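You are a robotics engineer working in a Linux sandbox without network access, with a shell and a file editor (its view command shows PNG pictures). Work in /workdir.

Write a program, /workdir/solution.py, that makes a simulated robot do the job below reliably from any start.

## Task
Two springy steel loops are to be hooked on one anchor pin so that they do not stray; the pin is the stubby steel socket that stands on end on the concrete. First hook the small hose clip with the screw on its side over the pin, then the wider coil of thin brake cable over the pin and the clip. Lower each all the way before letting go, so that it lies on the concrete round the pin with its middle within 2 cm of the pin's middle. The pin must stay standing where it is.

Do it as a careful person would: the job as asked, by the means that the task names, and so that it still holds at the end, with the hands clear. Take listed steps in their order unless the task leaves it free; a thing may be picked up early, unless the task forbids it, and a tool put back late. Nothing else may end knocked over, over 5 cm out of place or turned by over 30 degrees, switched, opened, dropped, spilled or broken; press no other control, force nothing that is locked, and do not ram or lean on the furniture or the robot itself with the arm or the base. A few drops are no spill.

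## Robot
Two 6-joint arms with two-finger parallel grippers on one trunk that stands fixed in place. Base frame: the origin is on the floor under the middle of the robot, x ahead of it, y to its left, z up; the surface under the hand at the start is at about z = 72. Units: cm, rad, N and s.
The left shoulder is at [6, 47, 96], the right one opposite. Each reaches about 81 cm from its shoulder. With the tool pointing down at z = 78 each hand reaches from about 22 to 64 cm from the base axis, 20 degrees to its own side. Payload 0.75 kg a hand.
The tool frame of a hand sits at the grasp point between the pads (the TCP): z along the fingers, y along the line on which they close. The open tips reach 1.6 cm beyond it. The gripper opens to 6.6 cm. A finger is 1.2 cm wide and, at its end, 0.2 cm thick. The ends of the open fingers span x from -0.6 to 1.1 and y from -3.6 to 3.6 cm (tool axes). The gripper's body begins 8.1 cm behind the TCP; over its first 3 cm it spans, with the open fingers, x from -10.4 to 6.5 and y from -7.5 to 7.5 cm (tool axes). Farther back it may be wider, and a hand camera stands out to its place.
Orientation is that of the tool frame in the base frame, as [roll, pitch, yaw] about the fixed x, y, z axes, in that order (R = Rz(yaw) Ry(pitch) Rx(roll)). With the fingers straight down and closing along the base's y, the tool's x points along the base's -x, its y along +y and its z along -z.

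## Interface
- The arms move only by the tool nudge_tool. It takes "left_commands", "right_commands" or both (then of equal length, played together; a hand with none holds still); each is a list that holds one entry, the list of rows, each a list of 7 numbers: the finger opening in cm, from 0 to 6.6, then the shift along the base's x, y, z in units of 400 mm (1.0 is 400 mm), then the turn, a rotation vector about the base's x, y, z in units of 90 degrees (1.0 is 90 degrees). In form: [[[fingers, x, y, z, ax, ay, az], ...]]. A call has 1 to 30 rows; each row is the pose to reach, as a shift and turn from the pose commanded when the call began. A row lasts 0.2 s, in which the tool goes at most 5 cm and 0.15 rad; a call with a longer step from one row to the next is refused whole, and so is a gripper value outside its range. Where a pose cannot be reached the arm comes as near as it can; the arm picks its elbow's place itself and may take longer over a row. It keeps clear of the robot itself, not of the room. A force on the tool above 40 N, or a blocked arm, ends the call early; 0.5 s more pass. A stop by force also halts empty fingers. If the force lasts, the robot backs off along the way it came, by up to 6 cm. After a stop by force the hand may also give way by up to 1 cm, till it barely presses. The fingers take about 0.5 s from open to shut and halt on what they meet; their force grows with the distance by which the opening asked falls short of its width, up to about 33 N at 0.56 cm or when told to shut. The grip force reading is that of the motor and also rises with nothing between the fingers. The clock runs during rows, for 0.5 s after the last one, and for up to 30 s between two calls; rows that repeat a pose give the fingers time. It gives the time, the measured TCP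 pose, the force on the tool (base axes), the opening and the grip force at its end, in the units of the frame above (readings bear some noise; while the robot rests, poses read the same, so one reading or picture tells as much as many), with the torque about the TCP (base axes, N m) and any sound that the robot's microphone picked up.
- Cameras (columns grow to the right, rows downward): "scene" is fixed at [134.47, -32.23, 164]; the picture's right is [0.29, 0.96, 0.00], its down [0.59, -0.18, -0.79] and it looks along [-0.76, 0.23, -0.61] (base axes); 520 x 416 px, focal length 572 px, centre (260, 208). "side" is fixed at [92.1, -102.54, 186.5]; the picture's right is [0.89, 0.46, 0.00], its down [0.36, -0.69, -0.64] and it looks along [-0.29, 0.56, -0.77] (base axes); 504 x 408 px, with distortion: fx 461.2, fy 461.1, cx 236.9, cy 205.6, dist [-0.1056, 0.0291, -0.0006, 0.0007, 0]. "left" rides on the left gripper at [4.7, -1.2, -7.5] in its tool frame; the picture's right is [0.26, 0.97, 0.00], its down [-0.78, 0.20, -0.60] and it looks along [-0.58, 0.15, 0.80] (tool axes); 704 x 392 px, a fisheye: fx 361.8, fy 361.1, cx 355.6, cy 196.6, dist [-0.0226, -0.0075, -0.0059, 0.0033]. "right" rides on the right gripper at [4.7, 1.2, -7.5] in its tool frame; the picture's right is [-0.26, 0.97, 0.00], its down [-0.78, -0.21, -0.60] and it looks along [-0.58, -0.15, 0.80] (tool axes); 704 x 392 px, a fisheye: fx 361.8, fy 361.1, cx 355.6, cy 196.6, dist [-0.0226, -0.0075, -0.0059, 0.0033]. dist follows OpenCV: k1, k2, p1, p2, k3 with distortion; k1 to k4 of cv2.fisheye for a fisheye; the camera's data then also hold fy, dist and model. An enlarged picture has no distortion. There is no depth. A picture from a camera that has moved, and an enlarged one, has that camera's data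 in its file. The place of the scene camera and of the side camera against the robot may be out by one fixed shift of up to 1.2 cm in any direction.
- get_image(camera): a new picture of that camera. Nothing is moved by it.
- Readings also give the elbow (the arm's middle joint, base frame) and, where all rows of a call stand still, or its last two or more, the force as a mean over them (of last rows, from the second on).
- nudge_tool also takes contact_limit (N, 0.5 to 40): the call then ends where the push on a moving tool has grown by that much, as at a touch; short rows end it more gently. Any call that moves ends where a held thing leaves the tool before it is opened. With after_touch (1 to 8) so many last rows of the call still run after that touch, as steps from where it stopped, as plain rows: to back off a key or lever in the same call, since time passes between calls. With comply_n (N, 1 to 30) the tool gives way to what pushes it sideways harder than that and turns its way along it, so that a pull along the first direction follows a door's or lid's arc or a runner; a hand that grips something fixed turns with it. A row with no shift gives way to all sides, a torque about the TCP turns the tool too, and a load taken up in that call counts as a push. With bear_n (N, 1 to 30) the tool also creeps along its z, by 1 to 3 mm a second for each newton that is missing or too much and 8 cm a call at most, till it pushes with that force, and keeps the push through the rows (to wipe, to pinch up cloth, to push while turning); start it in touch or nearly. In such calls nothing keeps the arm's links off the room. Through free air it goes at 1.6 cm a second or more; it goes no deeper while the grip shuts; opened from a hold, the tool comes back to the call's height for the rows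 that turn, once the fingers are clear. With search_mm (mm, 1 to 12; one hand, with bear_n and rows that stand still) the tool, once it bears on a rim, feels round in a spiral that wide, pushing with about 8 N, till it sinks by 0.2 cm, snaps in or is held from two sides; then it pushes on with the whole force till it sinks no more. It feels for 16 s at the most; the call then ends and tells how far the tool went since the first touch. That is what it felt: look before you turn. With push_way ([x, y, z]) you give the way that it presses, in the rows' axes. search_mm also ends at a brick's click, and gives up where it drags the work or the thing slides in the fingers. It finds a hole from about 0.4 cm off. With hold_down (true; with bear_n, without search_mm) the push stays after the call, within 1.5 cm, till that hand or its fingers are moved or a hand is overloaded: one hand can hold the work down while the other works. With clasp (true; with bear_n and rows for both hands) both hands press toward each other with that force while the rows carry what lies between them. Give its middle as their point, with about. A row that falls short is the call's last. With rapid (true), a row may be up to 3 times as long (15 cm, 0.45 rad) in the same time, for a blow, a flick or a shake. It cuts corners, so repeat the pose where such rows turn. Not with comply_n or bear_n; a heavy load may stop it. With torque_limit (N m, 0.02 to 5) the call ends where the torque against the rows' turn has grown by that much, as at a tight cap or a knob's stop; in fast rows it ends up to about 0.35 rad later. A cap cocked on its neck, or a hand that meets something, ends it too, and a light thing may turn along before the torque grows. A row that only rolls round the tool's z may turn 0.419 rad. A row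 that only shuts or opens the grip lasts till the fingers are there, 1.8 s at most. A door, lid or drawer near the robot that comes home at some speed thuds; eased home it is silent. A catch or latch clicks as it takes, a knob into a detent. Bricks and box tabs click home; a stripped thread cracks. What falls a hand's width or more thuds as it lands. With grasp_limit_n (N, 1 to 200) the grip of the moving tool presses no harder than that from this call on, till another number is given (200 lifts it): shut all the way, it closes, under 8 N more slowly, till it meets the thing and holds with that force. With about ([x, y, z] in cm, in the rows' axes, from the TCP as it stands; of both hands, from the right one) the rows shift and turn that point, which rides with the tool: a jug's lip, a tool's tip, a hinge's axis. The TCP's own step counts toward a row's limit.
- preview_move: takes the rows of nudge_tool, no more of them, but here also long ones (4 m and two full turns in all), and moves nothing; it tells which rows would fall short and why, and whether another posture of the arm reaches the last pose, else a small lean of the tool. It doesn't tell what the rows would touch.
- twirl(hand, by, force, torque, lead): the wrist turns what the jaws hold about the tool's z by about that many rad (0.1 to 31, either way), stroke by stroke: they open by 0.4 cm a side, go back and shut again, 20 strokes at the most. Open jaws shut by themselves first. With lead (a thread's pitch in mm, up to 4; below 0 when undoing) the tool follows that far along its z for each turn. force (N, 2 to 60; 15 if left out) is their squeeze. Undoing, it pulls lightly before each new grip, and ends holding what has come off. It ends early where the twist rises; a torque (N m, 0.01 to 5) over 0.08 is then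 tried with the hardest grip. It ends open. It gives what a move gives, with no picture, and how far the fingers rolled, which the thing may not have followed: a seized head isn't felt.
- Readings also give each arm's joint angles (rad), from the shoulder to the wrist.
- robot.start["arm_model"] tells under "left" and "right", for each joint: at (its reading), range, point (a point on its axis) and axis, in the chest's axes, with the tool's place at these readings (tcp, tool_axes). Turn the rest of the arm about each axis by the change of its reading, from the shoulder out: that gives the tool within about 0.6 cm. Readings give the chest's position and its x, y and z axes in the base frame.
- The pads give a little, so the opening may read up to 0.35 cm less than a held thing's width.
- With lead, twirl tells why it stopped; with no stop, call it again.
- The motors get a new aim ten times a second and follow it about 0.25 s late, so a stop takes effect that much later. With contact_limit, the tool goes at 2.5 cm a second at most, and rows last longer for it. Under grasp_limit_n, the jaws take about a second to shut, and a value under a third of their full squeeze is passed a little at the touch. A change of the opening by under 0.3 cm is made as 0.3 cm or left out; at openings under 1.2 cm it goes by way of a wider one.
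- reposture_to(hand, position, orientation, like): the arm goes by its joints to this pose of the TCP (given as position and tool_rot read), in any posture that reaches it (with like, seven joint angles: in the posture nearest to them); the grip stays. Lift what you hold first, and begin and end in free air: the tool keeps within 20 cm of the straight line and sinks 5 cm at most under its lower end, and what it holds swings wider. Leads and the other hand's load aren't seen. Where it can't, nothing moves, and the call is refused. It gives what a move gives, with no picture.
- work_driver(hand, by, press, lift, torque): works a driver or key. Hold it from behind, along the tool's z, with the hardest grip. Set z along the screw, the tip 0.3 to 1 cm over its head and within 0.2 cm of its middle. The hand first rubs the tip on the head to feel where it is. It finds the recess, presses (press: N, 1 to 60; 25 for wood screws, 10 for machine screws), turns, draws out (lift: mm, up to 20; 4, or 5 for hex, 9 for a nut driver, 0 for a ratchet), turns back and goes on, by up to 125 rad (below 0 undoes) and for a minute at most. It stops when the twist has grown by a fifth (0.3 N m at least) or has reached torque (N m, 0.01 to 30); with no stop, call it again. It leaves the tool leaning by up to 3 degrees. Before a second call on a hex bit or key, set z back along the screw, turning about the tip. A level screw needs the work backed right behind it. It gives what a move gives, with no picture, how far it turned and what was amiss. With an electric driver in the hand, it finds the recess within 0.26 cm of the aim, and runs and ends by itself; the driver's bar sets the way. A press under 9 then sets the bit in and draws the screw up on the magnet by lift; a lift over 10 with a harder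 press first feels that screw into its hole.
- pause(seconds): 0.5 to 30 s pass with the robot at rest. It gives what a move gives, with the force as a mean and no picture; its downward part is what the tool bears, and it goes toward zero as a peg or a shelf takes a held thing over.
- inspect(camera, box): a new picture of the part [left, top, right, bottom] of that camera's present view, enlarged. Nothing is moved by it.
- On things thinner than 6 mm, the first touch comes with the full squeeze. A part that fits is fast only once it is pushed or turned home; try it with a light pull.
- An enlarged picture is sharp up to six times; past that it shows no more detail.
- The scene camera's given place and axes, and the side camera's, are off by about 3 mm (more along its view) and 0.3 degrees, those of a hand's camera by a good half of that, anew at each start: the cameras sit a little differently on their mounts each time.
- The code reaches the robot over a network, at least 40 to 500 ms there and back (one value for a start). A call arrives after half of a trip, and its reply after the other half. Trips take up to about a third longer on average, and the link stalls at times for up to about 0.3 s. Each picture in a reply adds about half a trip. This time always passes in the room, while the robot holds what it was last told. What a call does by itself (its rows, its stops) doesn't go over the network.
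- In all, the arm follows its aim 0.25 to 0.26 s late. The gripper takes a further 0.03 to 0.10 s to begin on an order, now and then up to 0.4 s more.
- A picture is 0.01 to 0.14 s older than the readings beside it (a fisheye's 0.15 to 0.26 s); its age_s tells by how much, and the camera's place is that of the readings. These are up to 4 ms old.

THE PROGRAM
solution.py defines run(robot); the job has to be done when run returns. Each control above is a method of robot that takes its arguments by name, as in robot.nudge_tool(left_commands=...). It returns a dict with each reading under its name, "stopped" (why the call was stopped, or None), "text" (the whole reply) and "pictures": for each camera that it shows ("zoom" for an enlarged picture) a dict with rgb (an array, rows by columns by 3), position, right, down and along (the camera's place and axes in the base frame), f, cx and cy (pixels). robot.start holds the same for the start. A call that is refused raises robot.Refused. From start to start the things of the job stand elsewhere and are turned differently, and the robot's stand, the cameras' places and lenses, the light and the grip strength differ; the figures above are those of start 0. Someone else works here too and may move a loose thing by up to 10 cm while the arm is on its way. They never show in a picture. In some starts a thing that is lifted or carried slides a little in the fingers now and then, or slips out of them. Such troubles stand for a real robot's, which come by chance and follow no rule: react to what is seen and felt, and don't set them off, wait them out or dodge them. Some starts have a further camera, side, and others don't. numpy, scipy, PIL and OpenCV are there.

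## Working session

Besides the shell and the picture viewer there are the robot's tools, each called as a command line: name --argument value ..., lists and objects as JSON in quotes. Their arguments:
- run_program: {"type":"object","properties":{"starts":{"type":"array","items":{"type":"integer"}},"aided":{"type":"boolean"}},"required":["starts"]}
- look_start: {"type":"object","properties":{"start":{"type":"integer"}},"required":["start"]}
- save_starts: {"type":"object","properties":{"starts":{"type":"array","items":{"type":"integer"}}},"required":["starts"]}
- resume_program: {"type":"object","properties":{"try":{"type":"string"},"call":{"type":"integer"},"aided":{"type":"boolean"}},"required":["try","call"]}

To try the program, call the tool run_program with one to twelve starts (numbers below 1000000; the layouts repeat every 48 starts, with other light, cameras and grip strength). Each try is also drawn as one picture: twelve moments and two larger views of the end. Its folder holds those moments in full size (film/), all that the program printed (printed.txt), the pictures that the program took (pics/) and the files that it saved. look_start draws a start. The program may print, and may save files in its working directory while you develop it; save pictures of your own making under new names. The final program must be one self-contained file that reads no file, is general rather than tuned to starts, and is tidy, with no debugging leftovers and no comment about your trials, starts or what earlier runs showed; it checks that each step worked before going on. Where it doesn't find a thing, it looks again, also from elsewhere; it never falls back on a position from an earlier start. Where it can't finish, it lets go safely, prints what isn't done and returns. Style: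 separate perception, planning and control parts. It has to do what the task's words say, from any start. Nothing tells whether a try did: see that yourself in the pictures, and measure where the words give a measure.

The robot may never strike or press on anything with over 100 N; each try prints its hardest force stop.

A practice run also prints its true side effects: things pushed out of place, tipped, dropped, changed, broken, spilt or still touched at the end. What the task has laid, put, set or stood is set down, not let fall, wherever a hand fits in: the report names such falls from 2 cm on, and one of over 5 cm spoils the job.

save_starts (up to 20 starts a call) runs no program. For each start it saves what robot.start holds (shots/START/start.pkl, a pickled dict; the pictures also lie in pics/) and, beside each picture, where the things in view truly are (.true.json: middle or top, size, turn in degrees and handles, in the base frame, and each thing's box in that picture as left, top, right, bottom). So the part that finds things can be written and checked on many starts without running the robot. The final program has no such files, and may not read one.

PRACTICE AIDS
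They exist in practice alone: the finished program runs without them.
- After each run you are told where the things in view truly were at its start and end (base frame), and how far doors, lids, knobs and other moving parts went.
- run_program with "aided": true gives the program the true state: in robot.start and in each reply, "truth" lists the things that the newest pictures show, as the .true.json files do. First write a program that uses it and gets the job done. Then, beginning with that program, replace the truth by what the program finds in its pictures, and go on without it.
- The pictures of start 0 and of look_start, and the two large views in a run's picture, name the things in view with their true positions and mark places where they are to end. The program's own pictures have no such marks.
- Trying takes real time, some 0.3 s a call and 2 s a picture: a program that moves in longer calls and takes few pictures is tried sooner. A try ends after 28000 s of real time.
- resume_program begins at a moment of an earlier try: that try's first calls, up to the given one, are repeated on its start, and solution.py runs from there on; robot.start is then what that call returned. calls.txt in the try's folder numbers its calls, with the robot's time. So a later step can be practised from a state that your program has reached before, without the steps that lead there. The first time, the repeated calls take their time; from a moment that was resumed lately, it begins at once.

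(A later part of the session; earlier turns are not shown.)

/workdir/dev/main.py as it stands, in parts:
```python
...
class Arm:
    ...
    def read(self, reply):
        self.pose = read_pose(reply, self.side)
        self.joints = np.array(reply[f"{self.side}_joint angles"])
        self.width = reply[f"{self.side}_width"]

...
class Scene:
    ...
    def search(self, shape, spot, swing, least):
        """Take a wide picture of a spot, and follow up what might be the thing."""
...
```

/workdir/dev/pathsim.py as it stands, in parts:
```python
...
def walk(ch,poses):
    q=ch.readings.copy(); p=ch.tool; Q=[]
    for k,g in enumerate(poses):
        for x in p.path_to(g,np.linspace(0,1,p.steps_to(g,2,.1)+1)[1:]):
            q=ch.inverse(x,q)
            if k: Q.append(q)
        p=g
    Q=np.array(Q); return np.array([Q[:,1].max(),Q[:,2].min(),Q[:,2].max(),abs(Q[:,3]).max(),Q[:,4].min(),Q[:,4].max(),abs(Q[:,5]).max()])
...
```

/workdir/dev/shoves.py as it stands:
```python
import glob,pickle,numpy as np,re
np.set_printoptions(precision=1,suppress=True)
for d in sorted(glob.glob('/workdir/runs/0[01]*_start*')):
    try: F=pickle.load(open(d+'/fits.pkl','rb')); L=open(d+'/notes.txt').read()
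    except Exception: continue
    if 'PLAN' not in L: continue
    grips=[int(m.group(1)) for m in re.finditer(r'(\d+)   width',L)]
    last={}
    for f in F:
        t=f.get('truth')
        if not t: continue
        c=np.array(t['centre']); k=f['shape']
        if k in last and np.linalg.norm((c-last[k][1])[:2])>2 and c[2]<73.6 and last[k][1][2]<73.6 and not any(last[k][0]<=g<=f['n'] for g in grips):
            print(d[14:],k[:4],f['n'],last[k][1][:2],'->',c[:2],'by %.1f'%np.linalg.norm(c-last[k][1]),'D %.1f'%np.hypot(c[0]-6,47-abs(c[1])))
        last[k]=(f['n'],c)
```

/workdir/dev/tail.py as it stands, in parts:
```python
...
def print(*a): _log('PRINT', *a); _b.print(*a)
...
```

run_program --starts '[58,18,19,23,24,27,28,30,34,35,36,38]' --aided true

```text
start 58: the program ran to its end; ended at 253 s after 127 calls; force stops 0; side effects: none; picture: runs/017_start58/film.png
truly, at the start (base frame, cm): hose clip middle [41.1, 15.8, 72.6], turned 54.0 degrees; concrete work stage top [60.0, 7.0, 72.0], turned -90.0 degrees; coiled brake cable middle [40.9, -34.3, 72.2], turned -141.0 degrees; 13 mm spanner middle [59.1, -34.0, 72.3], turned -177.0 degrees; socket middle [48.1, 4.6, 73.4], turned -90.0 degrees; red pliers middle [62.3, -29.2, 72.6], turned 2.0 degrees; pliers handle middle [61.8, -27.0, 72.6], turned to 0.0 degrees (shut 0.0, open 28.0); black pliers middle [62.5, -22.5, 72.5], turned 10.0 degrees; pliers handle middle [62.7, -21.4, 72.5], turned to 0.0 degrees (shut 0.0, open 28.0); freewheel middle [74.8, -30.9, 73.9], turned -80.0 degrees; grease jar middle [67.6, -54.5, 77.3], turned -90.0 degrees; open tin middle [28.0, -54.0, 75.7], turned -90.0 degrees; claw hammer middle [74.0, -42.0, 73.2], turned -35.0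 degrees; screwdriver middle [65.8, 16.1, 72.8], turned -152.0 degrees; steel pin middle [67.9, 0.1, 72.3], turned -177.0 degrees; pedal middle [36.3, -69.1, 73.0], turned -10.0 degrees
truly, at the end (base frame, cm): hose clip middle [48.1, 4.2, 72.6], turned 12.0 degrees; concrete work stage top [60.0, 7.0, 72.0], turned -90.0 degrees; coiled brake cable middle [48.3, 4.2, 72.2], turned 22.0 degrees; open tin middle [28.0, -54.0, 75.7], turned -90.0 degrees; 13 mm spanner middle [59.1, -34.0, 72.3], turned -177.0 degrees; red pliers middle [62.3, -29.2, 72.6], turned 2.0 degrees; pliers handle middle [61.8, -27.0, 72.6], turned to 0.0 degrees (shut 0.0, open 28.0); socket middle [48.1, 4.6, 73.4], turned -90.0 degrees; black pliers middle [62.5, -22.5, 72.5], turned 10.0 degrees; pliers handle middle [62.7, -21.4, 72.5], turned to 0.0 degrees (shut 0.0, open 28.0); pedal middle [36.3, -69.1, 73.0], turned -10.0 degrees; screwdriver middle [65.8, 16.1, 72.8], turned -152.0 degrees; pedal platform middle [36.0, -70.4, 73.0], turned to 0.0 degrees (shut 0.0, open 360.0)
truly, parts that move: pliers handle turns from 0 (shut) to 28 (open) degrees: 0 at the start, 0 to 0 on the way, 0 at the end; pliers handle turns from 0 (shut) to 28 (open) degrees: 0 at the start, 0 to 0 on the way, 0 at the end; pedal platform turns from 0 (shut) to 360 (open) degrees: 0 at the start, 0 to 0 on the way, 0 at the end; pliers handle turns from 0 (shut) to 28 (open) degrees: 0 at the start, 0 to 0 on the way, 0 at the end
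Both loops lie round the pin.

start 18: the program ran to its end; ended at 315 s after 154 calls; force stops 0; side effects: none; picture: runs/017_start18/film.png
truly, at the start (base frame, cm): hose clip middle [55.2, 17.0, 72.6], turned 74.0 degrees; concrete work stage top [65.0, 7.0, 72.0], turned -90.0 degrees; coiled brake cable middle [38.4, -25.3, 72.2], turned 70.0 degrees; socket middle [36.3, -3.5, 73.4], turned -90.0 degrees; screwdriver middle [70.8, 16.1, 72.8], turned -152.0 degrees; 13 mm spanner middle [64.1, -34.0, 72.3], turned -177.0 degrees; pliers handle middle [66.8, -27.0, 72.6], turned to 0.0 degrees (shut 0.0, open 28.0); red pliers middle [67.3, -29.2, 72.6], turned 2.0 degrees; open tin middle [33.0, -54.0, 75.7], turned -90.0 degrees; pliers handle middle [67.7, -21.4, 72.5], turned to 0.0 degrees (shut 0.0, open 28.0); black pliers middle [67.5, -22.5, 72.5], turned 10.0 degrees; steel pin middle [72.9, 0.1, 72.3], turned -177.0 degrees; 10 mm spanner middle [78.0, 7.8, 72.3], turned 152.0 degrees; 22 mm washer middle [76.2, 20.4, 72.1], turned -90.0 degrees; crank dust cap middle [79.2, 3.4, 72.4], turned -90.0 degrees; crank dust cap middle [80.0, 10.0, 72.4], turned -90.0 degrees
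truly, at the end (base frame, cm): hose clip middle [36.4, -3.6, 72.6], turned 53.0 degrees; concrete work stage top [65.0, 7.0, 72.0], turned -90.0 degrees; coiled brake cable middle [36.3, -4.3, 72.2], turned -159.0 degrees; open tin middle [33.0, -54.0, 75.7], turned -90.0 degrees; socket middle [36.3, -3.5, 73.4], turned -90.0 degrees; 13 mm spanner middle [64.1, -34.0, 72.3], turned -177.0 degrees; red pliers middle [67.3, -29.2, 72.6], turned 2.0 degrees; pliers handle middle [66.8, -27.0, 72.6], turned to 0.0 degrees (shut 0.0, open 28.0); pedal middle [41.3, -69.1, 73.0], turned -10.0 degrees; black pliers middle [67.5, -22.5, 72.5], turned 10.0 degrees; pliers handle middle [67.7, -21.4, 72.5], turned to 0.0 degrees (shut 0.0, open 28.0); pedal platform middle [41.0, -70.4, 73.0], turned to 0.0 degrees (shut 0.0, open 360.0)
truly, parts that move: pliers handle turns from 0 (shut) to 28 (open) degrees: 0 at the start, 0 to 0 on the way, 0 at the end; pliers handle turns from 0 (shut) to 28 (open) degrees: 0 at the start, 0 to 0 on the way, 0 at the end; pedal platform turns from 0 (shut) to 360 (open) degrees: 0 at the start, 0 to 0 on the way, 0 at the end; pliers handle turns from 0 (shut) to 28 (open) degrees: 0 at the start, 0 to 0 on the way, 0 at the end
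Trying the hose clip again: the hose clip is not where it was
Both loops lie round the pin.

start 19: the program ran to its end; ended at 280 s after 146 calls; force stops 0; side effects: none; picture: runs/017_start19/film.png
truly, at the start (base frame, cm): hose clip middle [52.3, 4.0, 72.6], turned -13.0 degrees; concrete work stage top [65.0, 12.0, 72.0], turned -90.0 degrees; coiled brake cable middle [42.9, -24.7, 72.2], turned -137.0 degrees; 13 mm spanner middle [64.1, -29.0, 72.3], turned -177.0 degrees; open tin middle [33.0, -49.0, 75.7], turned -90.0 degrees; red pliers middle [67.3, -24.2, 72.6], turned 2.0 degrees; pliers handle middle [66.8, -22.0, 72.6], turned to 0.0 degrees (shut 0.0, open 28.0); socket middle [44.3, -1.7, 73.4], turned -90.0 degrees; black pliers middle [67.5, -17.5, 72.5], turned 10.0 degrees; pliers handle middle [67.7, -16.4, 72.5], turned to 0.0 degrees (shut 0.0, open 28.0); grease jar middle [72.6, -49.5, 77.3], turned -90.0 degrees; pedal middle [41.3, -64.1, 73.0], turned -10.0 degrees; freewheel middle [79.8, -25.9, 73.9], turned -80.0 degrees; claw hammer middle [79.0, -37.0, 73.2], turned -35.0 degrees; pedal platform middle [41.0, -65.4, 73.0], turned to 0.0 degrees (shut 0.0, open 360.0); screwdriver middle [70.8, 21.1, 72.8], turned -152.0 degrees
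truly, at the end (base frame, cm): hose clip middle [43.9, -2.0, 72.6], turned -54.0 degrees; concrete work stage top [65.0, 12.0, 72.0], turned -90.0 degrees; coiled brake cable middle [43.9, -1.6, 72.2], turned -66.0 degrees; open tin middle [33.0, -49.0, 75.7], turned -90.0 degrees; pedal middle [41.3, -64.1, 73.0], turned -10.0 degrees; 13 mm spanner middle [64.1, -29.0, 72.3], turned -177.0 degrees; socket middle [44.3, -1.7, 73.4], turned -90.0 degrees; pedal platform middle [41.0, -65.4, 73.0], turned to 0.0 degrees (shut 0.0, open 360.0); red pliers middle [67.3, -24.2, 72.6], turned 2.0 degrees; pliers handle middle [66.8, -22.0, 72.6], turned to 0.0 degrees (shut 0.0, open 28.0); screwdriver middle [70.8, 21.1, 72.8], turned -152.0 degrees
truly, parts that move: pliers handle turns from 0 (shut) to 28 (open) degrees: 0 at the start, 0 to 0 on the way, 0 at the end; pliers handle turns from 0 (shut) to 28 (open) degrees: 0 at the start, 0 to 0 on the way, 0 at the end; pedal platform turns from 0 (shut) to 360 (open) degrees: 0 at the start, 0 to 0 on the way, 0 at the end; pliers handle turns from 0 (shut) to 28 (open) degrees: 0 at the start, 0 to 0 on the way, 0 at the end
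Trying the hose clip again: the hose clip is not where it was
Both loops lie round the pin.

start 23: the program ran to its end; ended at 218 s after 125 calls; force stops 0; side effects: none; picture: runs/017_start23/film.png
truly, at the start (base frame, cm): hose clip middle [36.2, 14.4, 72.6], turned -66.0 degrees; concrete work stage top [60.0, 12.0, 72.0], turned -90.0 degrees; coiled brake cable middle [33.8, -23.1, 72.2], turned -47.0 degrees; socket middle [39.8, -4.8, 73.4], turned -90.0 degrees; 13 mm spanner middle [59.1, -29.0, 72.3], turned -177.0 degrees; pliers handle middle [61.8, -22.0, 72.6], turned to 0.0 degrees (shut 0.0, open 28.0); red pliers middle [62.3, -24.2, 72.6], turned 2.0 degrees; open tin middle [28.0, -49.0, 75.7], turned -90.0 degrees; screwdriver middle [65.8, 21.0, 72.8], turned -152.0 degrees; black pliers middle [62.5, -17.5, 72.5], turned 10.0 degrees; pliers handle middle [62.7, -16.4, 72.5], turned to 0.0 degrees (shut 0.0, open 28.0); steel pin middle [67.9, 5.1, 72.3], turned -177.0 degrees
truly, at the end (base frame, cm): hose clip middle [39.8, -5.1, 72.6], turned 8.0 degrees; concrete work stage top [60.0, 12.0, 72.0], turned -90.0 degrees; coiled brake cable middle [39.5, -5.5, 72.2], turned 60.0 degrees; open tin middle [28.0, -49.0, 75.7], turned -90.0 degrees; 13 mm spanner middle [59.1, -29.0, 72.3], turned -177.0 degrees; socket middle [39.8, -4.8, 73.4], turned -90.0 degrees; pedal middle [36.3, -64.1, 73.0], turned -10.0 degrees; red pliers middle [62.3, -24.2, 72.6], turned 2.0 degrees; pliers handle middle [61.8, -22.0, 72.6], turned to 0.0 degrees (shut 0.0, open 28.0); pedal platform middle [36.0, -65.4, 73.0], turned to 0.0 degrees (shut 0.0, open 360.0); screwdriver middle [65.8, 21.0, 72.8], turned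 -152.0 degrees; black pliers middle [62.5, -17.5, 72.5], turned 10.0 degrees; pliers handle middle [62.7, -16.4, 72.5], turned to 0.0 degrees (shut 0.0, open 28.0); grease jar middle [67.6, -49.5, 77.3], turned -90.0 degrees
truly, parts that move: pliers handle turns from 0 (shut) to 28 (open) degrees: 0 at the start, 0 to 0 on the way, 0 at the end; pliers handle turns from 0 (shut) to 28 (open) degrees: 0 at the start, 0 to 0 on the way, 0 at the end; pedal platform turns from 0 (shut) to 360 (open) degrees: 0 at the start, 0 to 0 on the way, 0 at the end; pliers handle turns from 0 (shut) to 28 (open) degrees: 0 at the start, 0 to 0 on the way, 0 at the end
Both loops lie round the pin.

start 24: the program ran to its end; ended at 323 s after 176 calls; force stops 0; side effects: none; picture: runs/017_start24/film.png
truly, at the start (base frame, cm): hose clip middle [58.1, 17.0, 72.6], turned 138.0 degrees; concrete work stage top [65.0, 17.0, 72.0], turned -90.0 degrees; coiled brake cable middle [50.9, -2.5, 72.2], turned -151.0 degrees; socket middle [38.8, 6.0, 73.4], turned -90.0 degrees; 13 mm spanner middle [64.1, -24.0, 72.3], turned -177.0 degrees; pliers handle middle [66.8, -17.0, 72.6], turned to 0.0 degrees (shut 0.0, open 28.0); pliers handle middle [67.7, -11.4, 72.5], turned to 0.0 degrees (shut 0.0, open 28.0); black pliers middle [67.5, -12.5, 72.5], turned 10.0 degrees; red pliers middle [67.3, -19.2, 72.6], turned 2.0 degrees; open tin middle [33.0, -44.0, 75.7], turned -90.0 degrees; screwdriver middle [70.8, 26.1, 72.8], turned -152.0 degrees
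truly, at the end (base frame, cm): hose clip middle [38.7, 5.7, 72.6], turned -16.0 degrees; concrete work stage top [65.0, 17.0, 72.0], turned -90.0 degrees; coiled brake cable middle [38.5, 5.7, 72.2], turned -143.0 degrees; open tin middle [33.0, -44.0, 75.7], turned -90.0 degrees; pedal middle [41.3, -59.1, 73.0], turned -10.0 degrees; socket middle [38.8, 6.0, 73.4], turned -90.0 degrees; pedal platform middle [41.0, -60.4, 73.0], turned to 0.0 degrees (shut 0.0, open 360.0); 13 mm spanner middle [64.1, -24.0, 72.3], turned -177.0 degrees; screwdriver middle [70.8, 26.1, 72.8], turned -152.0 degrees; red pliers middle [67.3, -19.2, 72.6], turned 2.0 degrees; pliers handle middle [66.8, -17.0, 72.6], turned to 0.0 degrees (shut 0.0, open 28.0)
truly, parts that move: pliers handle turns from 0 (shut) to 28 (open) degrees: 0 at the start, 0 to 0 on the way, 0 at the end; pliers handle turns from 0 (shut) to 28 (open) degrees: 0 at the start, 0 to 0 on the way, 0 at the end; pedal platform turns from 0 (shut) to 360 (open) degrees: 0 at the start, 0 to 0 on the way, 0 at the end; pliers handle turns from 0 (shut) to 28 (open) degrees: 0 at the start, 0 to 0 on the way, 0 at the end
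Trying the hose clip again: the hose clip is not where it was
Trying the hose clip again: stopped in row 6 (left hand): the held thing left the tool; the commanded pose is now the measured one
Both loops lie round the pin.

start 27: the program ran to its end; ended at 234 s after 135 calls; force stops 0; side effects: none; picture: runs/017_start27/film.png
truly, at the start (base frame, cm): hose clip middle [37.4, 19.2, 72.6], turned 63.0 degrees; concrete work stage top [60.0, 17.0, 72.0], turned -90.0 degrees; coiled brake cable middle [44.0, -6.4, 72.2], turned -159.0 degrees; socket middle [37.2, 11.6, 73.4], turned -90.0 degrees; 13 mm spanner middle [59.1, -24.0, 72.3], turned -177.0 degrees; pliers handle middle [61.8, -17.0, 72.6], turned to 0.0 degrees (shut 0.0, open 28.0); red pliers middle [62.3, -19.2, 72.6], turned 2.0 degrees; black pliers middle [62.5, -12.5, 72.5], turned 10.0 degrees; pliers handle middle [62.7, -11.4, 72.5], turned to 0.0 degrees (shut 0.0, open 28.0); open tin middle [28.0, -44.0, 75.7], turned -90.0 degrees; screwdriver middle [65.8, 26.0, 72.8], turned -152.0 degrees; freewheel middle [74.8, -20.9, 73.9], turned -80.0 degrees; steel pin middle [67.9, 10.1, 72.3], turned -177.0 degrees
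truly, at the end (base frame, cm): hose clip middle [37.4, 11.4, 72.6], turned 36.0 degrees; concrete work stage top [60.0, 17.0, 72.0], turned -90.0 degrees; coiled brake cable middle [37.3, 11.1, 72.2], turned -71.0 degrees; open tin middle [28.0, -44.0, 75.7], turned -90.0 degrees; socket middle [37.2, 11.6, 73.4], turned -90.0 degrees; pedal middle [36.3, -59.1, 73.0], turned -10.0 degrees; pedal platform middle [36.0, -60.4, 73.0], turned to 0.0 degrees (shut 0.0, open 360.0); 13 mm spanner middle [59.1, -24.0, 72.3], turned -177.0 degrees; screwdriver middle [65.8, 26.0, 72.8], turned -152.0 degrees; red pliers middle [62.3, -19.2, 72.6], turned 2.0 degrees; pliers handle middle [61.8, -17.0, 72.6], turned to 0.0 degrees (shut 0.0, open 28.0); grease jar middle [67.6, -44.5, 77.3], turned -90.0 degrees; black pliers middle [62.5, -12.5, 72.5], turned 10.0 degrees; pliers handle middle [62.7, -11.4, 72.5], turned to 0.0 degrees (shut 0.0, open 28.0)
truly, parts that move: pliers handle turns from 0 (shut) to 28 (open) degrees: 0 at the start, 0 to 0 on the way, 0 at the end; pliers handle turns from 0 (shut) to 28 (open) degrees: 0 at the start, 0 to 0 on the way, 0 at the end; pedal platform turns from 0 (shut) to 360 (open) degrees: 0 at the start, 0 to 0 on the way, 0 at the end; pliers handle turns from 0 (shut) to 28 (open) degrees: 0 at the start, 0 to 0 on the way, 0 at the end
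Trying the hose clip again: the hose clip is not where it was
Both loops lie round the pin.

start 28: the program ran to its end; ended at 354 s after 206 calls; force stops 0; side effects: none; picture: runs/017_start28/film.png
truly, at the start (base frame, cm): hose clip middle [34.1, 21.3, 72.6], turned 37.0 degrees; concrete work stage top [60.0, 12.0, 72.0], turned -90.0 degrees; coiled brake cable middle [33.4, -20.1, 72.2], turned -105.0 degrees; socket middle [41.6, 11.7, 73.4], turned -90.0 degrees; screwdriver middle [65.8, 21.0, 72.8], turned -152.0 degrees; pliers handle middle [62.7, -16.4, 72.5], turned to 0.0 degrees (shut 0.0, open 28.0); black pliers middle [62.5, -17.5, 72.5], turned 10.0 degrees; pliers handle middle [61.8, -22.0, 72.6], turned to 0.0 degrees (shut 0.0, open 28.0); red pliers middle [62.3, -24.2, 72.6], turned 2.0 degrees; 13 mm spanner middle [59.1, -29.0, 72.3], turned -177.0 degrees; 22 mm washer middle [71.2, 25.4, 72.1], turned -90.0 degrees; 15 mm spanner middle [74.6, 39.7, 72.4], turned 165.0 degrees; steel pin middle [67.9, 5.1, 72.3], turned -177.0 degrees; 10 mm spanner middle [73.0, 12.8, 72.3], turned 152.0 degrees; crank dust cap middle [75.0, 15.0, 72.4], turned -90.0 degrees; freewheel middle [74.8, -25.9, 73.9], turned -80.0 degrees
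truly, at the end (base frame, cm): hose clip middle [41.8, 11.5, 72.6], turned 30.0 degrees; concrete work stage top [60.0, 12.0, 72.0], turned -90.0 degrees; coiled brake cable middle [41.6, 11.2, 72.2], turned -5.0 degrees; open tin middle [28.0, -49.0, 75.7], turned -90.0 degrees; socket middle [41.6, 11.7, 73.4], turned -90.0 degrees; 13 mm spanner middle [59.1, -29.0, 72.3], turned -177.0 degrees; pedal middle [36.3, -64.1, 73.0], turned -10.0 degrees; red pliers middle [62.3, -24.2, 72.6], turned 2.0 degrees; pliers handle middle [61.8, -22.0, 72.6], turned to 0.0 degrees (shut 0.0, open 28.0); pedal platform middle [36.0, -65.4, 73.0], turned to 0.0 degrees (shut 0.0, open 360.0); screwdriver middle [65.8, 21.0, 72.8], turned -152.0 degrees; black pliers middle [62.5, -17.5, 72.5], turned 10.0 degrees; pliers handle middle [62.7, -16.4, 72.5], turned to 0.0 degrees (shut 0.0, open 28.0); grease jar middle [67.6, -49.5, 77.3], turned -90.0 degrees
truly, parts that move: pliers handle turns from 0 (shut) to 28 (open) degrees: 0 at the start, 0 to 0 on the way, 0 at the end; pliers handle turns from 0 (shut) to 28 (open) degrees: 0 at the start, 0 to 0 on the way, 0 at the end; pedal platform turns from 0 (shut) to 360 (open) degrees: 0 at the start, 0 to 0 on the way, 0 at the end; pliers handle turns from 0 (shut) to 28 (open) degrees: 0 at the start, 0 to 0 on the way, 0 at the end
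Trying the coil of brake cable again: stopped in row 4 (left hand): the held thing left the tool; the commanded pose is now the measured one
Both loops lie round the pin.

start 30: the program ran to its end; ended at 230 s after 125 calls; force stops 0; side effects: none; picture: runs/017_start30/film.png
truly, at the start (base frame, cm): hose clip middle [48.8, 12.5, 72.6], turned 46.0 degrees; concrete work stage top [60.0, 17.0, 72.0], turned -90.0 degrees; coiled brake cable middle [44.7, -3.7, 72.2], turned 86.0 degrees; socket middle [33.9, 10.8, 73.4], turned -90.0 degrees; screwdriver middle [65.8, 26.1, 72.8], turned -152.0 degrees; 13 mm spanner middle [59.1, -24.0, 72.3], turned -177.0 degrees; pliers handle middle [61.8, -17.0, 72.6], turned to 0.0 degrees (shut 0.0, open 28.0); red pliers middle [62.3, -19.2, 72.6], turned 2.0 degrees; pliers handle middle [62.7, -11.4, 72.5], turned to 0.0 degrees (shut 0.0, open 28.0); black pliers middle [62.5, -12.5, 72.5], turned 10.0 degrees; 22 mm washer middle [71.2, 30.4, 72.1], turned -90.0 degrees; open tin middle [28.0, -44.0, 75.7], turned -90.0 degrees; steel pin middle [67.9, 10.1, 72.3], turned -177.0 degrees; 10 mm spanner middle [73.0, 17.8, 72.3], turned 152.0 degrees; crank dust cap middle [75.0, 20.0, 72.4], turned -90.0 degrees; freewheel middle [74.8, -20.9, 73.9], turned -80.0 degrees
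truly, at the end (base frame, cm): hose clip middle [34.2, 10.5, 72.6], turned 30.0 degrees; concrete work stage top [60.0, 17.0, 72.0], turned -90.0 degrees; coiled brake cable middle [33.7, 10.4, 72.2], turned -178.0 degrees; open tin middle [28.0, -44.0, 75.7], turned -90.0 degrees; socket middle [33.9, 10.8, 73.4], turned -90.0 degrees; pedal middle [36.3, -59.1, 73.0], turned -10.0 degrees; pedal platform middle [36.0, -60.4, 73.0], turned to 0.0 degrees (shut 0.0, open 360.0); 13 mm spanner middle [59.1, -24.0, 72.3], turned -177.0 degrees; screwdriver middle [65.8, 26.1, 72.8], turned -152.0 degrees; red pliers middle [62.3, -19.2, 72.6], turned 2.0 degrees; pliers handle middle [61.8, -17.0, 72.6], turned to 0.0 degrees (shut 0.0, open 28.0); grease jar middle [67.6, -44.5, 77.3], turned -90.0 degrees; black pliers middle [62.5, -12.5, 72.5], turned 10.0 degrees; pliers handle middle [62.7, -11.4, 72.5], turned to 0.0 degrees (shut 0.0, open 28.0)
truly, parts that move: pliers handle turns from 0 (shut) to 28 (open) degrees: 0 at the start, 0 to 0 on the way, 0 at the end; pliers handle turns from 0 (shut) to 28 (open) degrees: 0 at the start, 0 to 0 on the way, 0 at the end; pedal platform turns from 0 (shut) to 360 (open) degrees: 0 at the start, 0 to 0 on the way, 0 at the end; pliers handle turns from 0 (shut) to 28 (open) degrees: 0 at the start, 0 to 0 on the way, 0 at the end
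Both loops lie round the pin.

start 34: the program ran to its end; ended at 336 s after 172 calls; force stops 0; side effects: none; picture: runs/017_start34/film.png
truly, at the start (base frame, cm): hose clip middle [38.3, 10.9, 72.6], turned 53.0 degrees; concrete work stage top [65.0, 7.0, 72.0], turned -90.0 degrees; coiled brake cable middle [44.1, -27.3, 72.2], turned -165.0 degrees; open tin middle [33.0, -54.0, 75.7], turned -90.0 degrees; 13 mm spanner middle [64.1, -34.0, 72.3], turned -177.0 degrees; red pliers middle [67.3, -29.2, 72.6], turned 2.0 degrees; pliers handle middle [66.8, -27.0, 72.6], turned to 0.0 degrees (shut 0.0, open 28.0); socket middle [56.1, -8.0, 73.4], turned -90.0 degrees; black pliers middle [67.5, -22.5, 72.5], turned 10.0 degrees; pliers handle middle [67.7, -21.4, 72.5], turned to 0.0 degrees (shut 0.0, open 28.0); screwdriver middle [70.8, 16.1, 72.8], turned -152.0 degrees; pedal middle [41.3, -69.1, 73.0], turned -10.0 degrees; grease jar middle [72.6, -54.5, 77.3], turned -90.0 degrees; freewheel middle [79.8, -30.9, 73.9], turned -80.0 degrees
truly, at the end (base frame, cm): hose clip middle [55.7, -8.4, 72.6], turned -29.0 degrees; concrete work stage top [65.0, 7.0, 72.0], turned -90.0 degrees; coiled brake cable middle [55.3, -8.6, 72.2], turned -59.0 degrees; open tin middle [33.0, -54.0, 75.7], turned -90.0 degrees; 13 mm spanner middle [64.1, -34.0, 72.3], turned -177.0 degrees; socket middle [56.1, -8.0, 73.4], turned -90.0 degrees; red pliers middle [67.3, -29.2, 72.6], turned 2.0 degrees; pliers handle middle [66.8, -27.0, 72.6], turned to 0.0 degrees (shut 0.0, open 28.0); pedal middle [41.3, -69.1, 73.0], turned -10.0 degrees; black pliers middle [67.5, -22.5, 72.5], turned 10.0 degrees; pliers handle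 middle [67.7, -21.4, 72.5], turned to 0.0 degrees (shut 0.0, open 28.0); pedal platform middle [41.0, -70.4, 73.0], turned to 0.0 degrees (shut 0.0, open 360.0)
truly, parts that move: pliers handle turns from 0 (shut) to 28 (open) degrees: 0 at the start, 0 to 0 on the way, 0 at the end; pliers handle turns from 0 (shut) to 28 (open) degrees: 0 at the start, 0 to 0 on the way, 0 at the end; pedal platform turns from 0 (shut) to 360 (open) degrees: 0 at the start, 0 to 0 on the way, 0 at the end; pliers handle turns from 0 (shut) to 28 (open) degrees: 0 at the start, 0 to 0 on the way, 0 at the end
Both loops lie round the pin.

start 35: the program ran to its end; ended at 360 s after 189 calls; force stops 0; side effects: none; picture: runs/017_start35/film.png
truly, at the start (base frame, cm): hose clip middle [57.2, 19.8, 72.6], turned -171.0 degrees; concrete work stage top [65.0, 7.0, 72.0], turned -90.0 degrees; coiled brake cable middle [35.2, -21.6, 72.2], turned 166.0 degrees; socket middle [52.8, 7.7, 73.4], turned -90.0 degrees; pliers handle middle [67.7, -21.4, 72.5], turned to 0.0 degrees (shut 0.0, open 28.0); black pliers middle [67.5, -22.5, 72.5], turned 10.0 degrees; pliers handle middle [66.8, -27.0, 72.6], turned to 0.0 degrees (shut 0.0, open 28.0); 13 mm spanner middle [64.1, -34.0, 72.3], turned -177.0 degrees; red pliers middle [67.3, -29.2, 72.6], turned 2.0 degrees; open tin middle [33.0, -54.0, 75.7], turned -90.0 degrees; steel pin middle [72.9, 0.1, 72.3], turned -177.0 degrees
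truly, at the end (base frame, cm): hose clip middle [52.5, 8.1, 72.6], turned -147.0 degrees; concrete work stage top [65.0, 7.0, 72.0], turned -90.0 degrees; coiled brake cable middle [52.0, 8.0, 72.2], turned -131.0 degrees; open tin middle [33.0, -54.0, 75.7], turned -90.0 degrees; 13 mm spanner middle [64.1, -34.0, 72.3], turned -177.0 degrees; socket middle [52.8, 7.7, 73.4], turned -90.0 degrees; red pliers middle [67.3, -29.2, 72.6], turned 2.0 degrees; pliers handle middle [66.8, -27.0, 72.6], turned to 0.0 degrees (shut 0.0, open 28.0); pedal middle [41.3, -69.1, 73.0], turned -10.0 degrees; black pliers middle [67.5, -22.5, 72.5], turned 10.0 degrees; pliers handle middle [67.7, -21.4, 72.5], turned to 0.0 degrees (shut 0.0, open 28.0); pedal platform middle [41.0, -70.4, 73.0], turned to 0.0 degrees (shut 0.0, open 360.0)
truly, parts that move: pliers handle turns from 0 (shut) to 28 (open) degrees: 0 at the start, 0 to 0 on the way, 0 at the end; pliers handle turns from 0 (shut) to 28 (open) degrees: 0 at the start, 0 to 0 on the way, 0 at the end; pedal platform turns from 0 (shut) to 360 (open) degrees: 0 at the start, 0 to 0 on the way, 0 at the end; pliers handle turns from 0 (shut) to 28 (open) degrees: 0 at the start, 0 to 0 on the way, 0 at the end
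Trying the coil of brake cable again: the coil of brake cable is not where it was
Both loops lie round the pin.

start 36: the program ran to its end; ended at 570 s after 287 calls; force stops 0; side effects: none; picture: runs/017_start36/film.png
truly, at the start (base frame, cm): hose clip middle [42.1, 29.5, 72.6], turned 14.0 degrees; concrete work stage top [60.0, 12.0, 72.0], turned -90.0 degrees; coiled brake cable middle [45.0, -18.0, 72.2], turned -144.0 degrees; socket middle [55.5, 5.2, 73.4], turned -90.0 degrees; screwdriver middle [65.8, 21.0, 72.8], turned -152.0 degrees; 22 mm washer middle [71.2, 25.4, 72.1], turned -90.0 degrees; steel pin middle [67.9, 5.1, 72.3], turned -177.0 degrees; 10 mm spanner middle [73.0, 12.8, 72.3], turned 152.0 degrees
truly, at the end (base frame, cm): hose clip middle [56.0, 5.1, 72.6], turned 73.0 degrees; concrete work stage top [60.0, 12.0, 72.0], turned -90.0 degrees; coiled brake cable middle [56.2, 5.1, 72.2], turned -83.0 degrees; open tin middle [28.0, -49.0, 75.7], turned -90.0 degrees; 13 mm spanner middle [59.1, -29.0, 72.3], turned -177.0 degrees; pedal middle [36.3, -64.1, 73.0], turned -10.0 degrees; red pliers middle [62.3, -24.2, 72.6], turned 2.0 degrees; pliers handle middle [61.8, -22.0, 72.6], turned to 0.0 degrees (shut 0.0, open 28.0); pedal platform middle [36.0, -65.4, 73.0], turned to 0.0 degrees (shut 0.0, open 360.0); screwdriver middle [65.8, 21.0, 72.8], turned -152.0 degrees; black pliers middle [62.5, -17.5, 72.5], turned 10.0 degrees; pliers handle middle [62.7, -16.4, 72.5], turned to 0.0 degrees (shut 0.0, open 28.0); socket middle [55.5, 5.2, 73.4], turned -90.0 degrees; grease jar middle [67.6, -49.5, 77.3], turned -90.0 degrees
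truly, parts that move: pliers handle turns from 0 (shut) to 28 (open) degrees: 0 at the start, 0 to 0 on the way, 0 at the end; pedal platform turns from 0 (shut) to 360 (open) degrees: 0 at the start, 0 to 0 on the way, 0 at the end; pliers handle turns from 0 (shut) to 28 (open) degrees: 0 at the start, 0 to 0 on the way, 0 at the end; pliers handle turns from 0 (shut) to 28 (open) degrees: 0 at the start, 0 to 0 on the way, 0 at the end
Trying the hose clip again: stopped in row 6 (left hand): the held thing left the tool; the commanded pose is now the measured one
Trying the coil of brake cable again: the coil of brake cable is not where it was
Trying the coil of brake cable again: stopped in row 6 (right hand): the held thing left the tool; the commanded pose is now the measured one
Trying the coil of brake cable again: stopped in row 6 (left hand): the held thing left the tool; the commanded pose is now the measured one
Both loops lie round the pin.

start 38: the program ran to its end; ended at 290 s after 143 calls; force stops 0; side effects: none; picture: runs/017_start38/film.png
truly, at the start (base frame, cm): hose clip middle [36.8, 16.5, 72.6], turned 110.0 degrees; concrete work stage top [60.0, 12.0, 72.0], turned -90.0 degrees; coiled brake cable middle [35.2, -21.0, 72.2], turned -153.0 degrees; socket middle [42.6, -4.8, 73.4], turned -90.0 degrees; 13 mm spanner middle [59.1, -29.0, 72.3], turned -177.0 degrees; red pliers middle [62.3, -24.2, 72.6], turned 2.0 degrees; pliers handle middle [61.8, -22.0, 72.6], turned to 0.0 degrees (shut 0.0, open 28.0); black pliers middle [62.5, -17.5, 72.5], turned 10.0 degrees; pliers handle middle [62.7, -16.4, 72.5], turned to 0.0 degrees (shut 0.0, open 28.0); screwdriver middle [65.8, 21.1, 72.8], turned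 -152.0 degrees; open tin middle [28.0, -49.0, 75.7], turned -90.0 degrees; steel pin middle [67.9, 5.1, 72.3], turned -177.0 degrees; freewheel middle [74.8, -25.9, 73.9], turned -80.0 degrees; grease jar middle [67.6, -49.5, 77.3], turned -90.0 degrees; 10 mm spanner middle [73.0, 12.8, 72.3], turned 152.0 degrees; claw hammer middle [74.0, -37.0, 73.2], turned -35.0 degrees
truly, at the end (base frame, cm): hose clip middle [42.7, -5.2, 72.6], turned 17.0 degrees; concrete work stage top [60.0, 12.0, 72.0], turned -90.0 degrees; coiled brake cable middle [42.6, -5.4, 72.2], turned -42.0 degrees; open tin middle [28.0, -49.0, 75.7], turned -90.0 degrees; 13 mm spanner middle [59.1, -29.0, 72.3], turned -177.0 degrees; socket middle [42.6, -4.8, 73.4], turned -90.0 degrees; pedal middle [36.3, -64.1, 73.0], turned -10.0 degrees; red pliers middle [62.3, -24.2, 72.6], turned 2.0 degrees; pliers handle middle [61.8, -22.0, 72.6], turned to 0.0 degrees (shut 0.0, open 28.0); pedal platform middle [36.0, -65.4, 73.0], turned to 0.0 degrees (shut 0.0, open 360.0); screwdriver middle [65.8, 21.1, 72.8], turned -152.0 degrees; black pliers middle [62.5, -17.5, 72.5], turned 10.0 degrees; pliers handle middle [62.7, -16.4, 72.5], turned to 0.0 degrees (shut 0.0, open 28.0); grease jar middle [67.6, -49.5, 77.3], turned -90.0 degrees
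truly, parts that move: pliers handle turns from 0 (shut) to 28 (open) degrees: 0 at the start, 0 to 0 on the way, 0 at the end; pliers handle turns from 0 (shut) to 28 (open) degrees: 0 at the start, 0 to 0 on the way, 0 at the end; pedal platform turns from 0 (shut) to 360 (open) degrees: 0 at the start, 0 to 0 on the way, 0 at the end; pliers handle turns from 0 (shut) to 28 (open) degrees: 0 at the start, 0 to 0 on the way, 0 at the end
Trying the hose clip again: the hose clip is not where it was
Both loops lie round the pin.
```

```bash
cd /workdir; python dev/shoves.py 017 2>&1 | tail -30; python dev/slips.py 017 2>&1 | tail -20; grep -h "still" runs/017_start*/notes.txt | awk '{print}' | python -c "
import sys,re
for l in sys.stdin:
    v=[float(x) for x in re.search(r'still \[(.*?)\]',l).group(1).split()]
    if abs(v[2])>0.12: print(l[:150].rstrip())"
```

```text
010_start16 coil 91 [ 53.4 -16.1] -> [ 47.5 -11.7] by 7.4 D 54.5
011_start12 hose 23 [54.1 20.8] -> [47.5 24.7] by 7.7 D 47.1
011_start22 coil 76 [44.1 -5.4] -> [39.  -2.7] by 5.8 D 55.2
012_start29 hose 21 [43.5  5.2] -> [47.5  8.4] by 5.1 D 56.7
012_start8 hose 27 [45. 11.] -> [46.5  2.3] by 8.8 D 60.3
013_start21 hose 25 [31.4 24.6] -> [37.3 30.2] by 8.1 D 35.5
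013_start26 hose 35 [29.9 24.6] -> [28.3 33.4] by 8.9 D 26.1
013_start32 hose 29 [55.9 10.1] -> [61.2  5.2] by 7.2 D 69.2
013_start42 hose 36 [56.8  9.9] -> [60.9 14.2] by 5.9 D 64.0
014_start22 coil 82 [44.1 -5.4] -> [51.1 -4. ] by 7.1 D 62.3
014_start26 hose 27 [29.9 24.6] -> [29.1 19.5] by 5.2 D 35.9
014_start37 hose 21 [57.8  7.3] -> [61.8  3.6] by 5.4 D 70.7
014_start37 hose 24 [61.8  3.6] -> [64.7  1. ] by 3.9 D 74.6
016_start55 hose 31 [32.5 26.4] -> [33.2 32.8] by 6.4 D 30.7
016_start57 hose 31 [31.2 20.3] -> [39.9 20. ] by 8.7 D 43.3
016_start58 hose 31 [41.1 15.8] -> [36.7 18.4] by 5.1 D 42.0
016_start62 hose 29 [37.8 19.3] -> [35.4 26.4] by 7.5 D 35.9
016_start94 coil 75 [41.6 -6.9] -> [48.1 -1.7] by 8.3 D 61.8
017_start18 hose 33 [55.2 17. ] -> [57.9  8.9] by 8.5 D 64.4
017_start19 hose 35 [52.3  4. ] -> [48.5 -4.8] by 9.6 D 59.9
017_start24 hose 27 [58.1 17. ] -> [60.3 12.2] by 5.3 D 64.5
017_start24 hose 30 [60.3 12.2] -> [61.9  8.5] by 4.0 D 67.9
017_start27 hose 21 [37.4 19.2] -> [43.2 17. ] by 6.2 D 47.8
017_start27 hose 29 [43.2 17. ] -> [45.5 16.1] by 2.5 D 50.2
017_start35 coil 78 [ 35.2 -21.6] -> [ 41.4 -28.7] by 9.4 D 39.9
017_start36 coil 113 [ 45. -18.] -> [ 46.3 -24. ] by 6.1 D 46.4
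017_start38 hose 31 [36.8 16.5] -> [40.  21.1] by 5.6 D 42.7
013_start6 coil L 0 aside -4.0 roll  0.8 touch  0.11 w 0.55 LOST in pick after 2.3 s
013_start6 coil L35 aside 4.0 roll -0.3 touch -0.05 w 0.55 LOST in carry after 9.2 s
014_start20 coil L28 aside 4.0 roll  2.2 touch  0.05 w 0.58 LOST in carry after 7.4 s
014_start26 clip L28 aside 0.4 roll  0.0 touch  0.13 w 4.10 LOST in pick after 2.1 s
014_start26 clip L28 aside 0.5 roll  0.8 touch  0.08 w 4.08 kept in set_down after 36.1 s
014_start26 coil L28 aside 4.0 roll -1.2 touch  0.13 w 0.56 LOST in pick after 2.1 s
014_start45 clip L10 aside -0.0 roll -0.2 touch  0.08 w 4.05 LOST in carry after 6.4 s
014_start45 clip L38 aside 0.5 roll  3.4 touch  0.09 w 4.65 LOST in pick after 2.2 s
014_start45 clip L38 aside 0.5 roll  3.5 touch  0.07 w 4.14 LOST in pick after 2.4 s
014_start45 clip L38 aside -0.0 roll  2.4 touch  0.09 w 3.93 LOST in carry after 9.1 s
014_start45 coil L35 aside -4.0 roll  1.4 touch -0.05 w 0.55 LOST in carry after 5.8 s
017_start18 clip L18 aside -0.0 roll  3.2 touch  0.10 w 3.94 kept in set_down after 38.1 s
017_start19 clip L14 aside -0.0 roll -4.9 touch  0.31 w 4.08 kept in set_down after 31.5 s
017_start24 clip L28 aside -0.0 roll  0.8 touch  0.31 w 4.06 LOST in pick after 2.6 s
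017_start28 coil L 0 aside 4.0 roll -0.2 touch -0.01 w 0.74 LOST in carry after 8.2 s
017_start35 clip L14 aside -0.0 roll -4.1 touch  0.23 w 4.01 kept in set_down after 33.9 s
017_start36 clip L21 aside -0.0 roll  0.2 touch  0.18 w 4.02 LOST in carry after 8.0 s
017_start36 coil L 0 aside -4.0 roll -1.2 touch -0.06 w 0.62 LOST in carry after 8.1 s
017_start36 coil L21 aside -4.0 roll  0.6 touch  0.04 w 0.54 LOST in pick after 2.2 s
017_start58 clip L 7 aside -0.0 roll  4.0 touch  0.06 w 4.12 kept in set_down after 36.8 s
 67   still [-0.02  0.06 -0.13] F [9.6, -9.8, -4.8] lag [ 0.05 -2.98 -1.33 -0.13  0.39 -0.17] bias [ 0.01 -0.43 -1.2  -0.15  0.3   0.  ]
```

View /workdir/runs/017_start36/film.png

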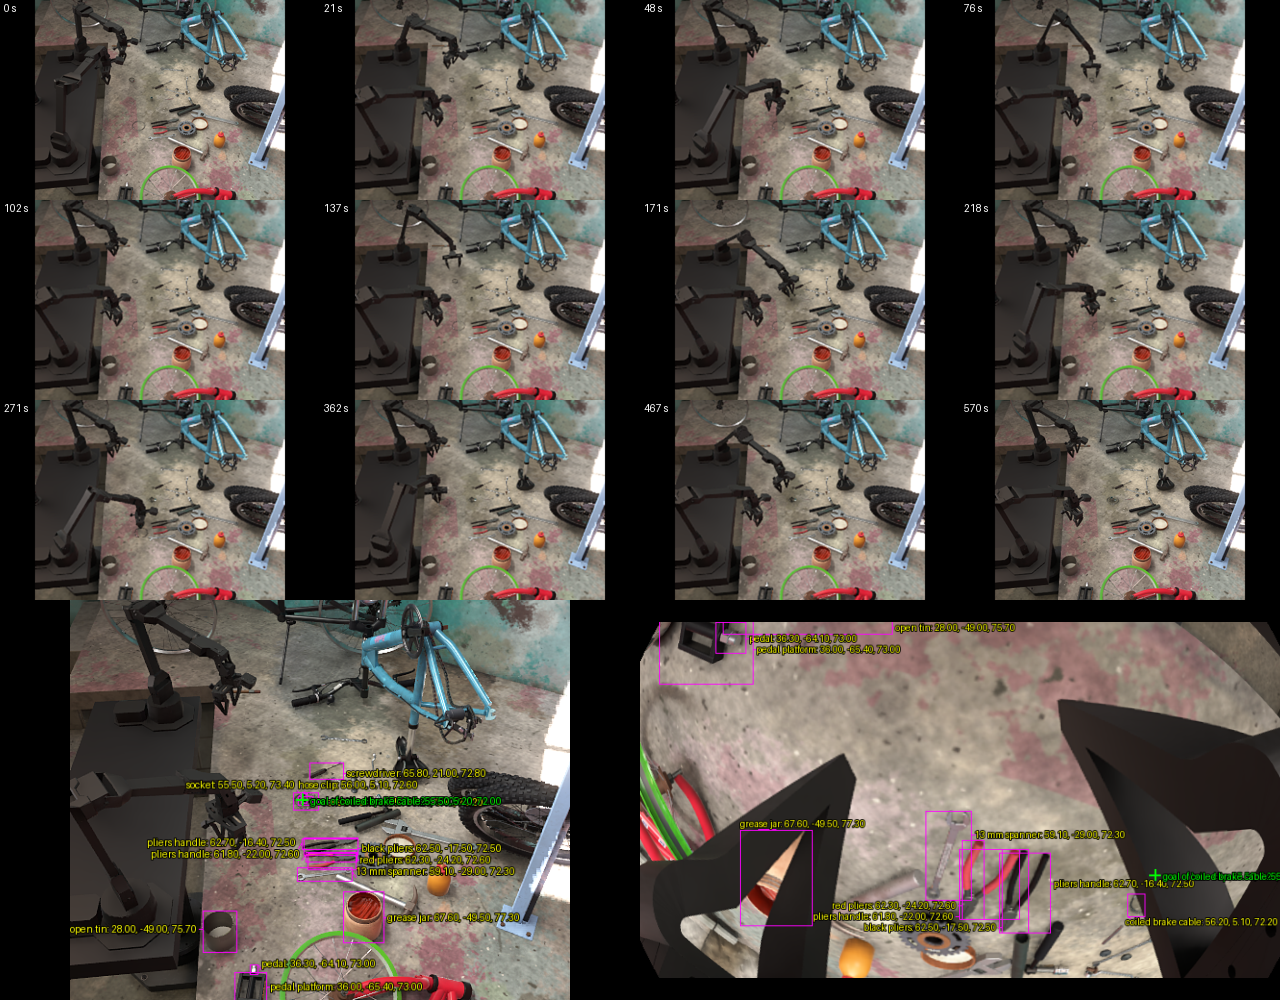

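```bash
cd /workdir; cp dev/main.py solution.py; python - <<'E'
import ast,re,collections
s=open('solution.py').read(); t=ast.parse(s)
names=set()
for n in ast.walk(t):
    if isinstance(n,(ast.FunctionDef,ast.ClassDef)): names.add(n.name)
    if isinstance(n,ast.Name) and isinstance(n.ctx,ast.Store): names.add(n.id)
    if isinstance(n,ast.Attribute) and isinstance(n.ctx,ast.Store): names.add(n.attr)
    if isinstance(n,ast.alias): names.add(n.asname or n.name)
c=collections.Counter(re.findall(r'\w+',s))
print('used once:',[n for n in names if c[n]<2])
print('long:',[i for i,l in enumerate(s.split('\n')) if len(l)>120])
print('file io/truth:',re.findall(r'open\(|truth|pickle|imwrite|imread',s))
import random; r=random.SystemRandom(); L=[r.randrange(100,1000000) for _ in range(12)]; print(L,[x%48 for x in L])
E
```

```text
used once: []
long: []
file io/truth: []
[73018, 8248, 922258, 713438, 598484, 542524, 399462, 583820, 955234, 526597, 591091, 970958] [10, 40, 34, 14, 20, 28, 6, 44, 34, 37, 19, 14]
```

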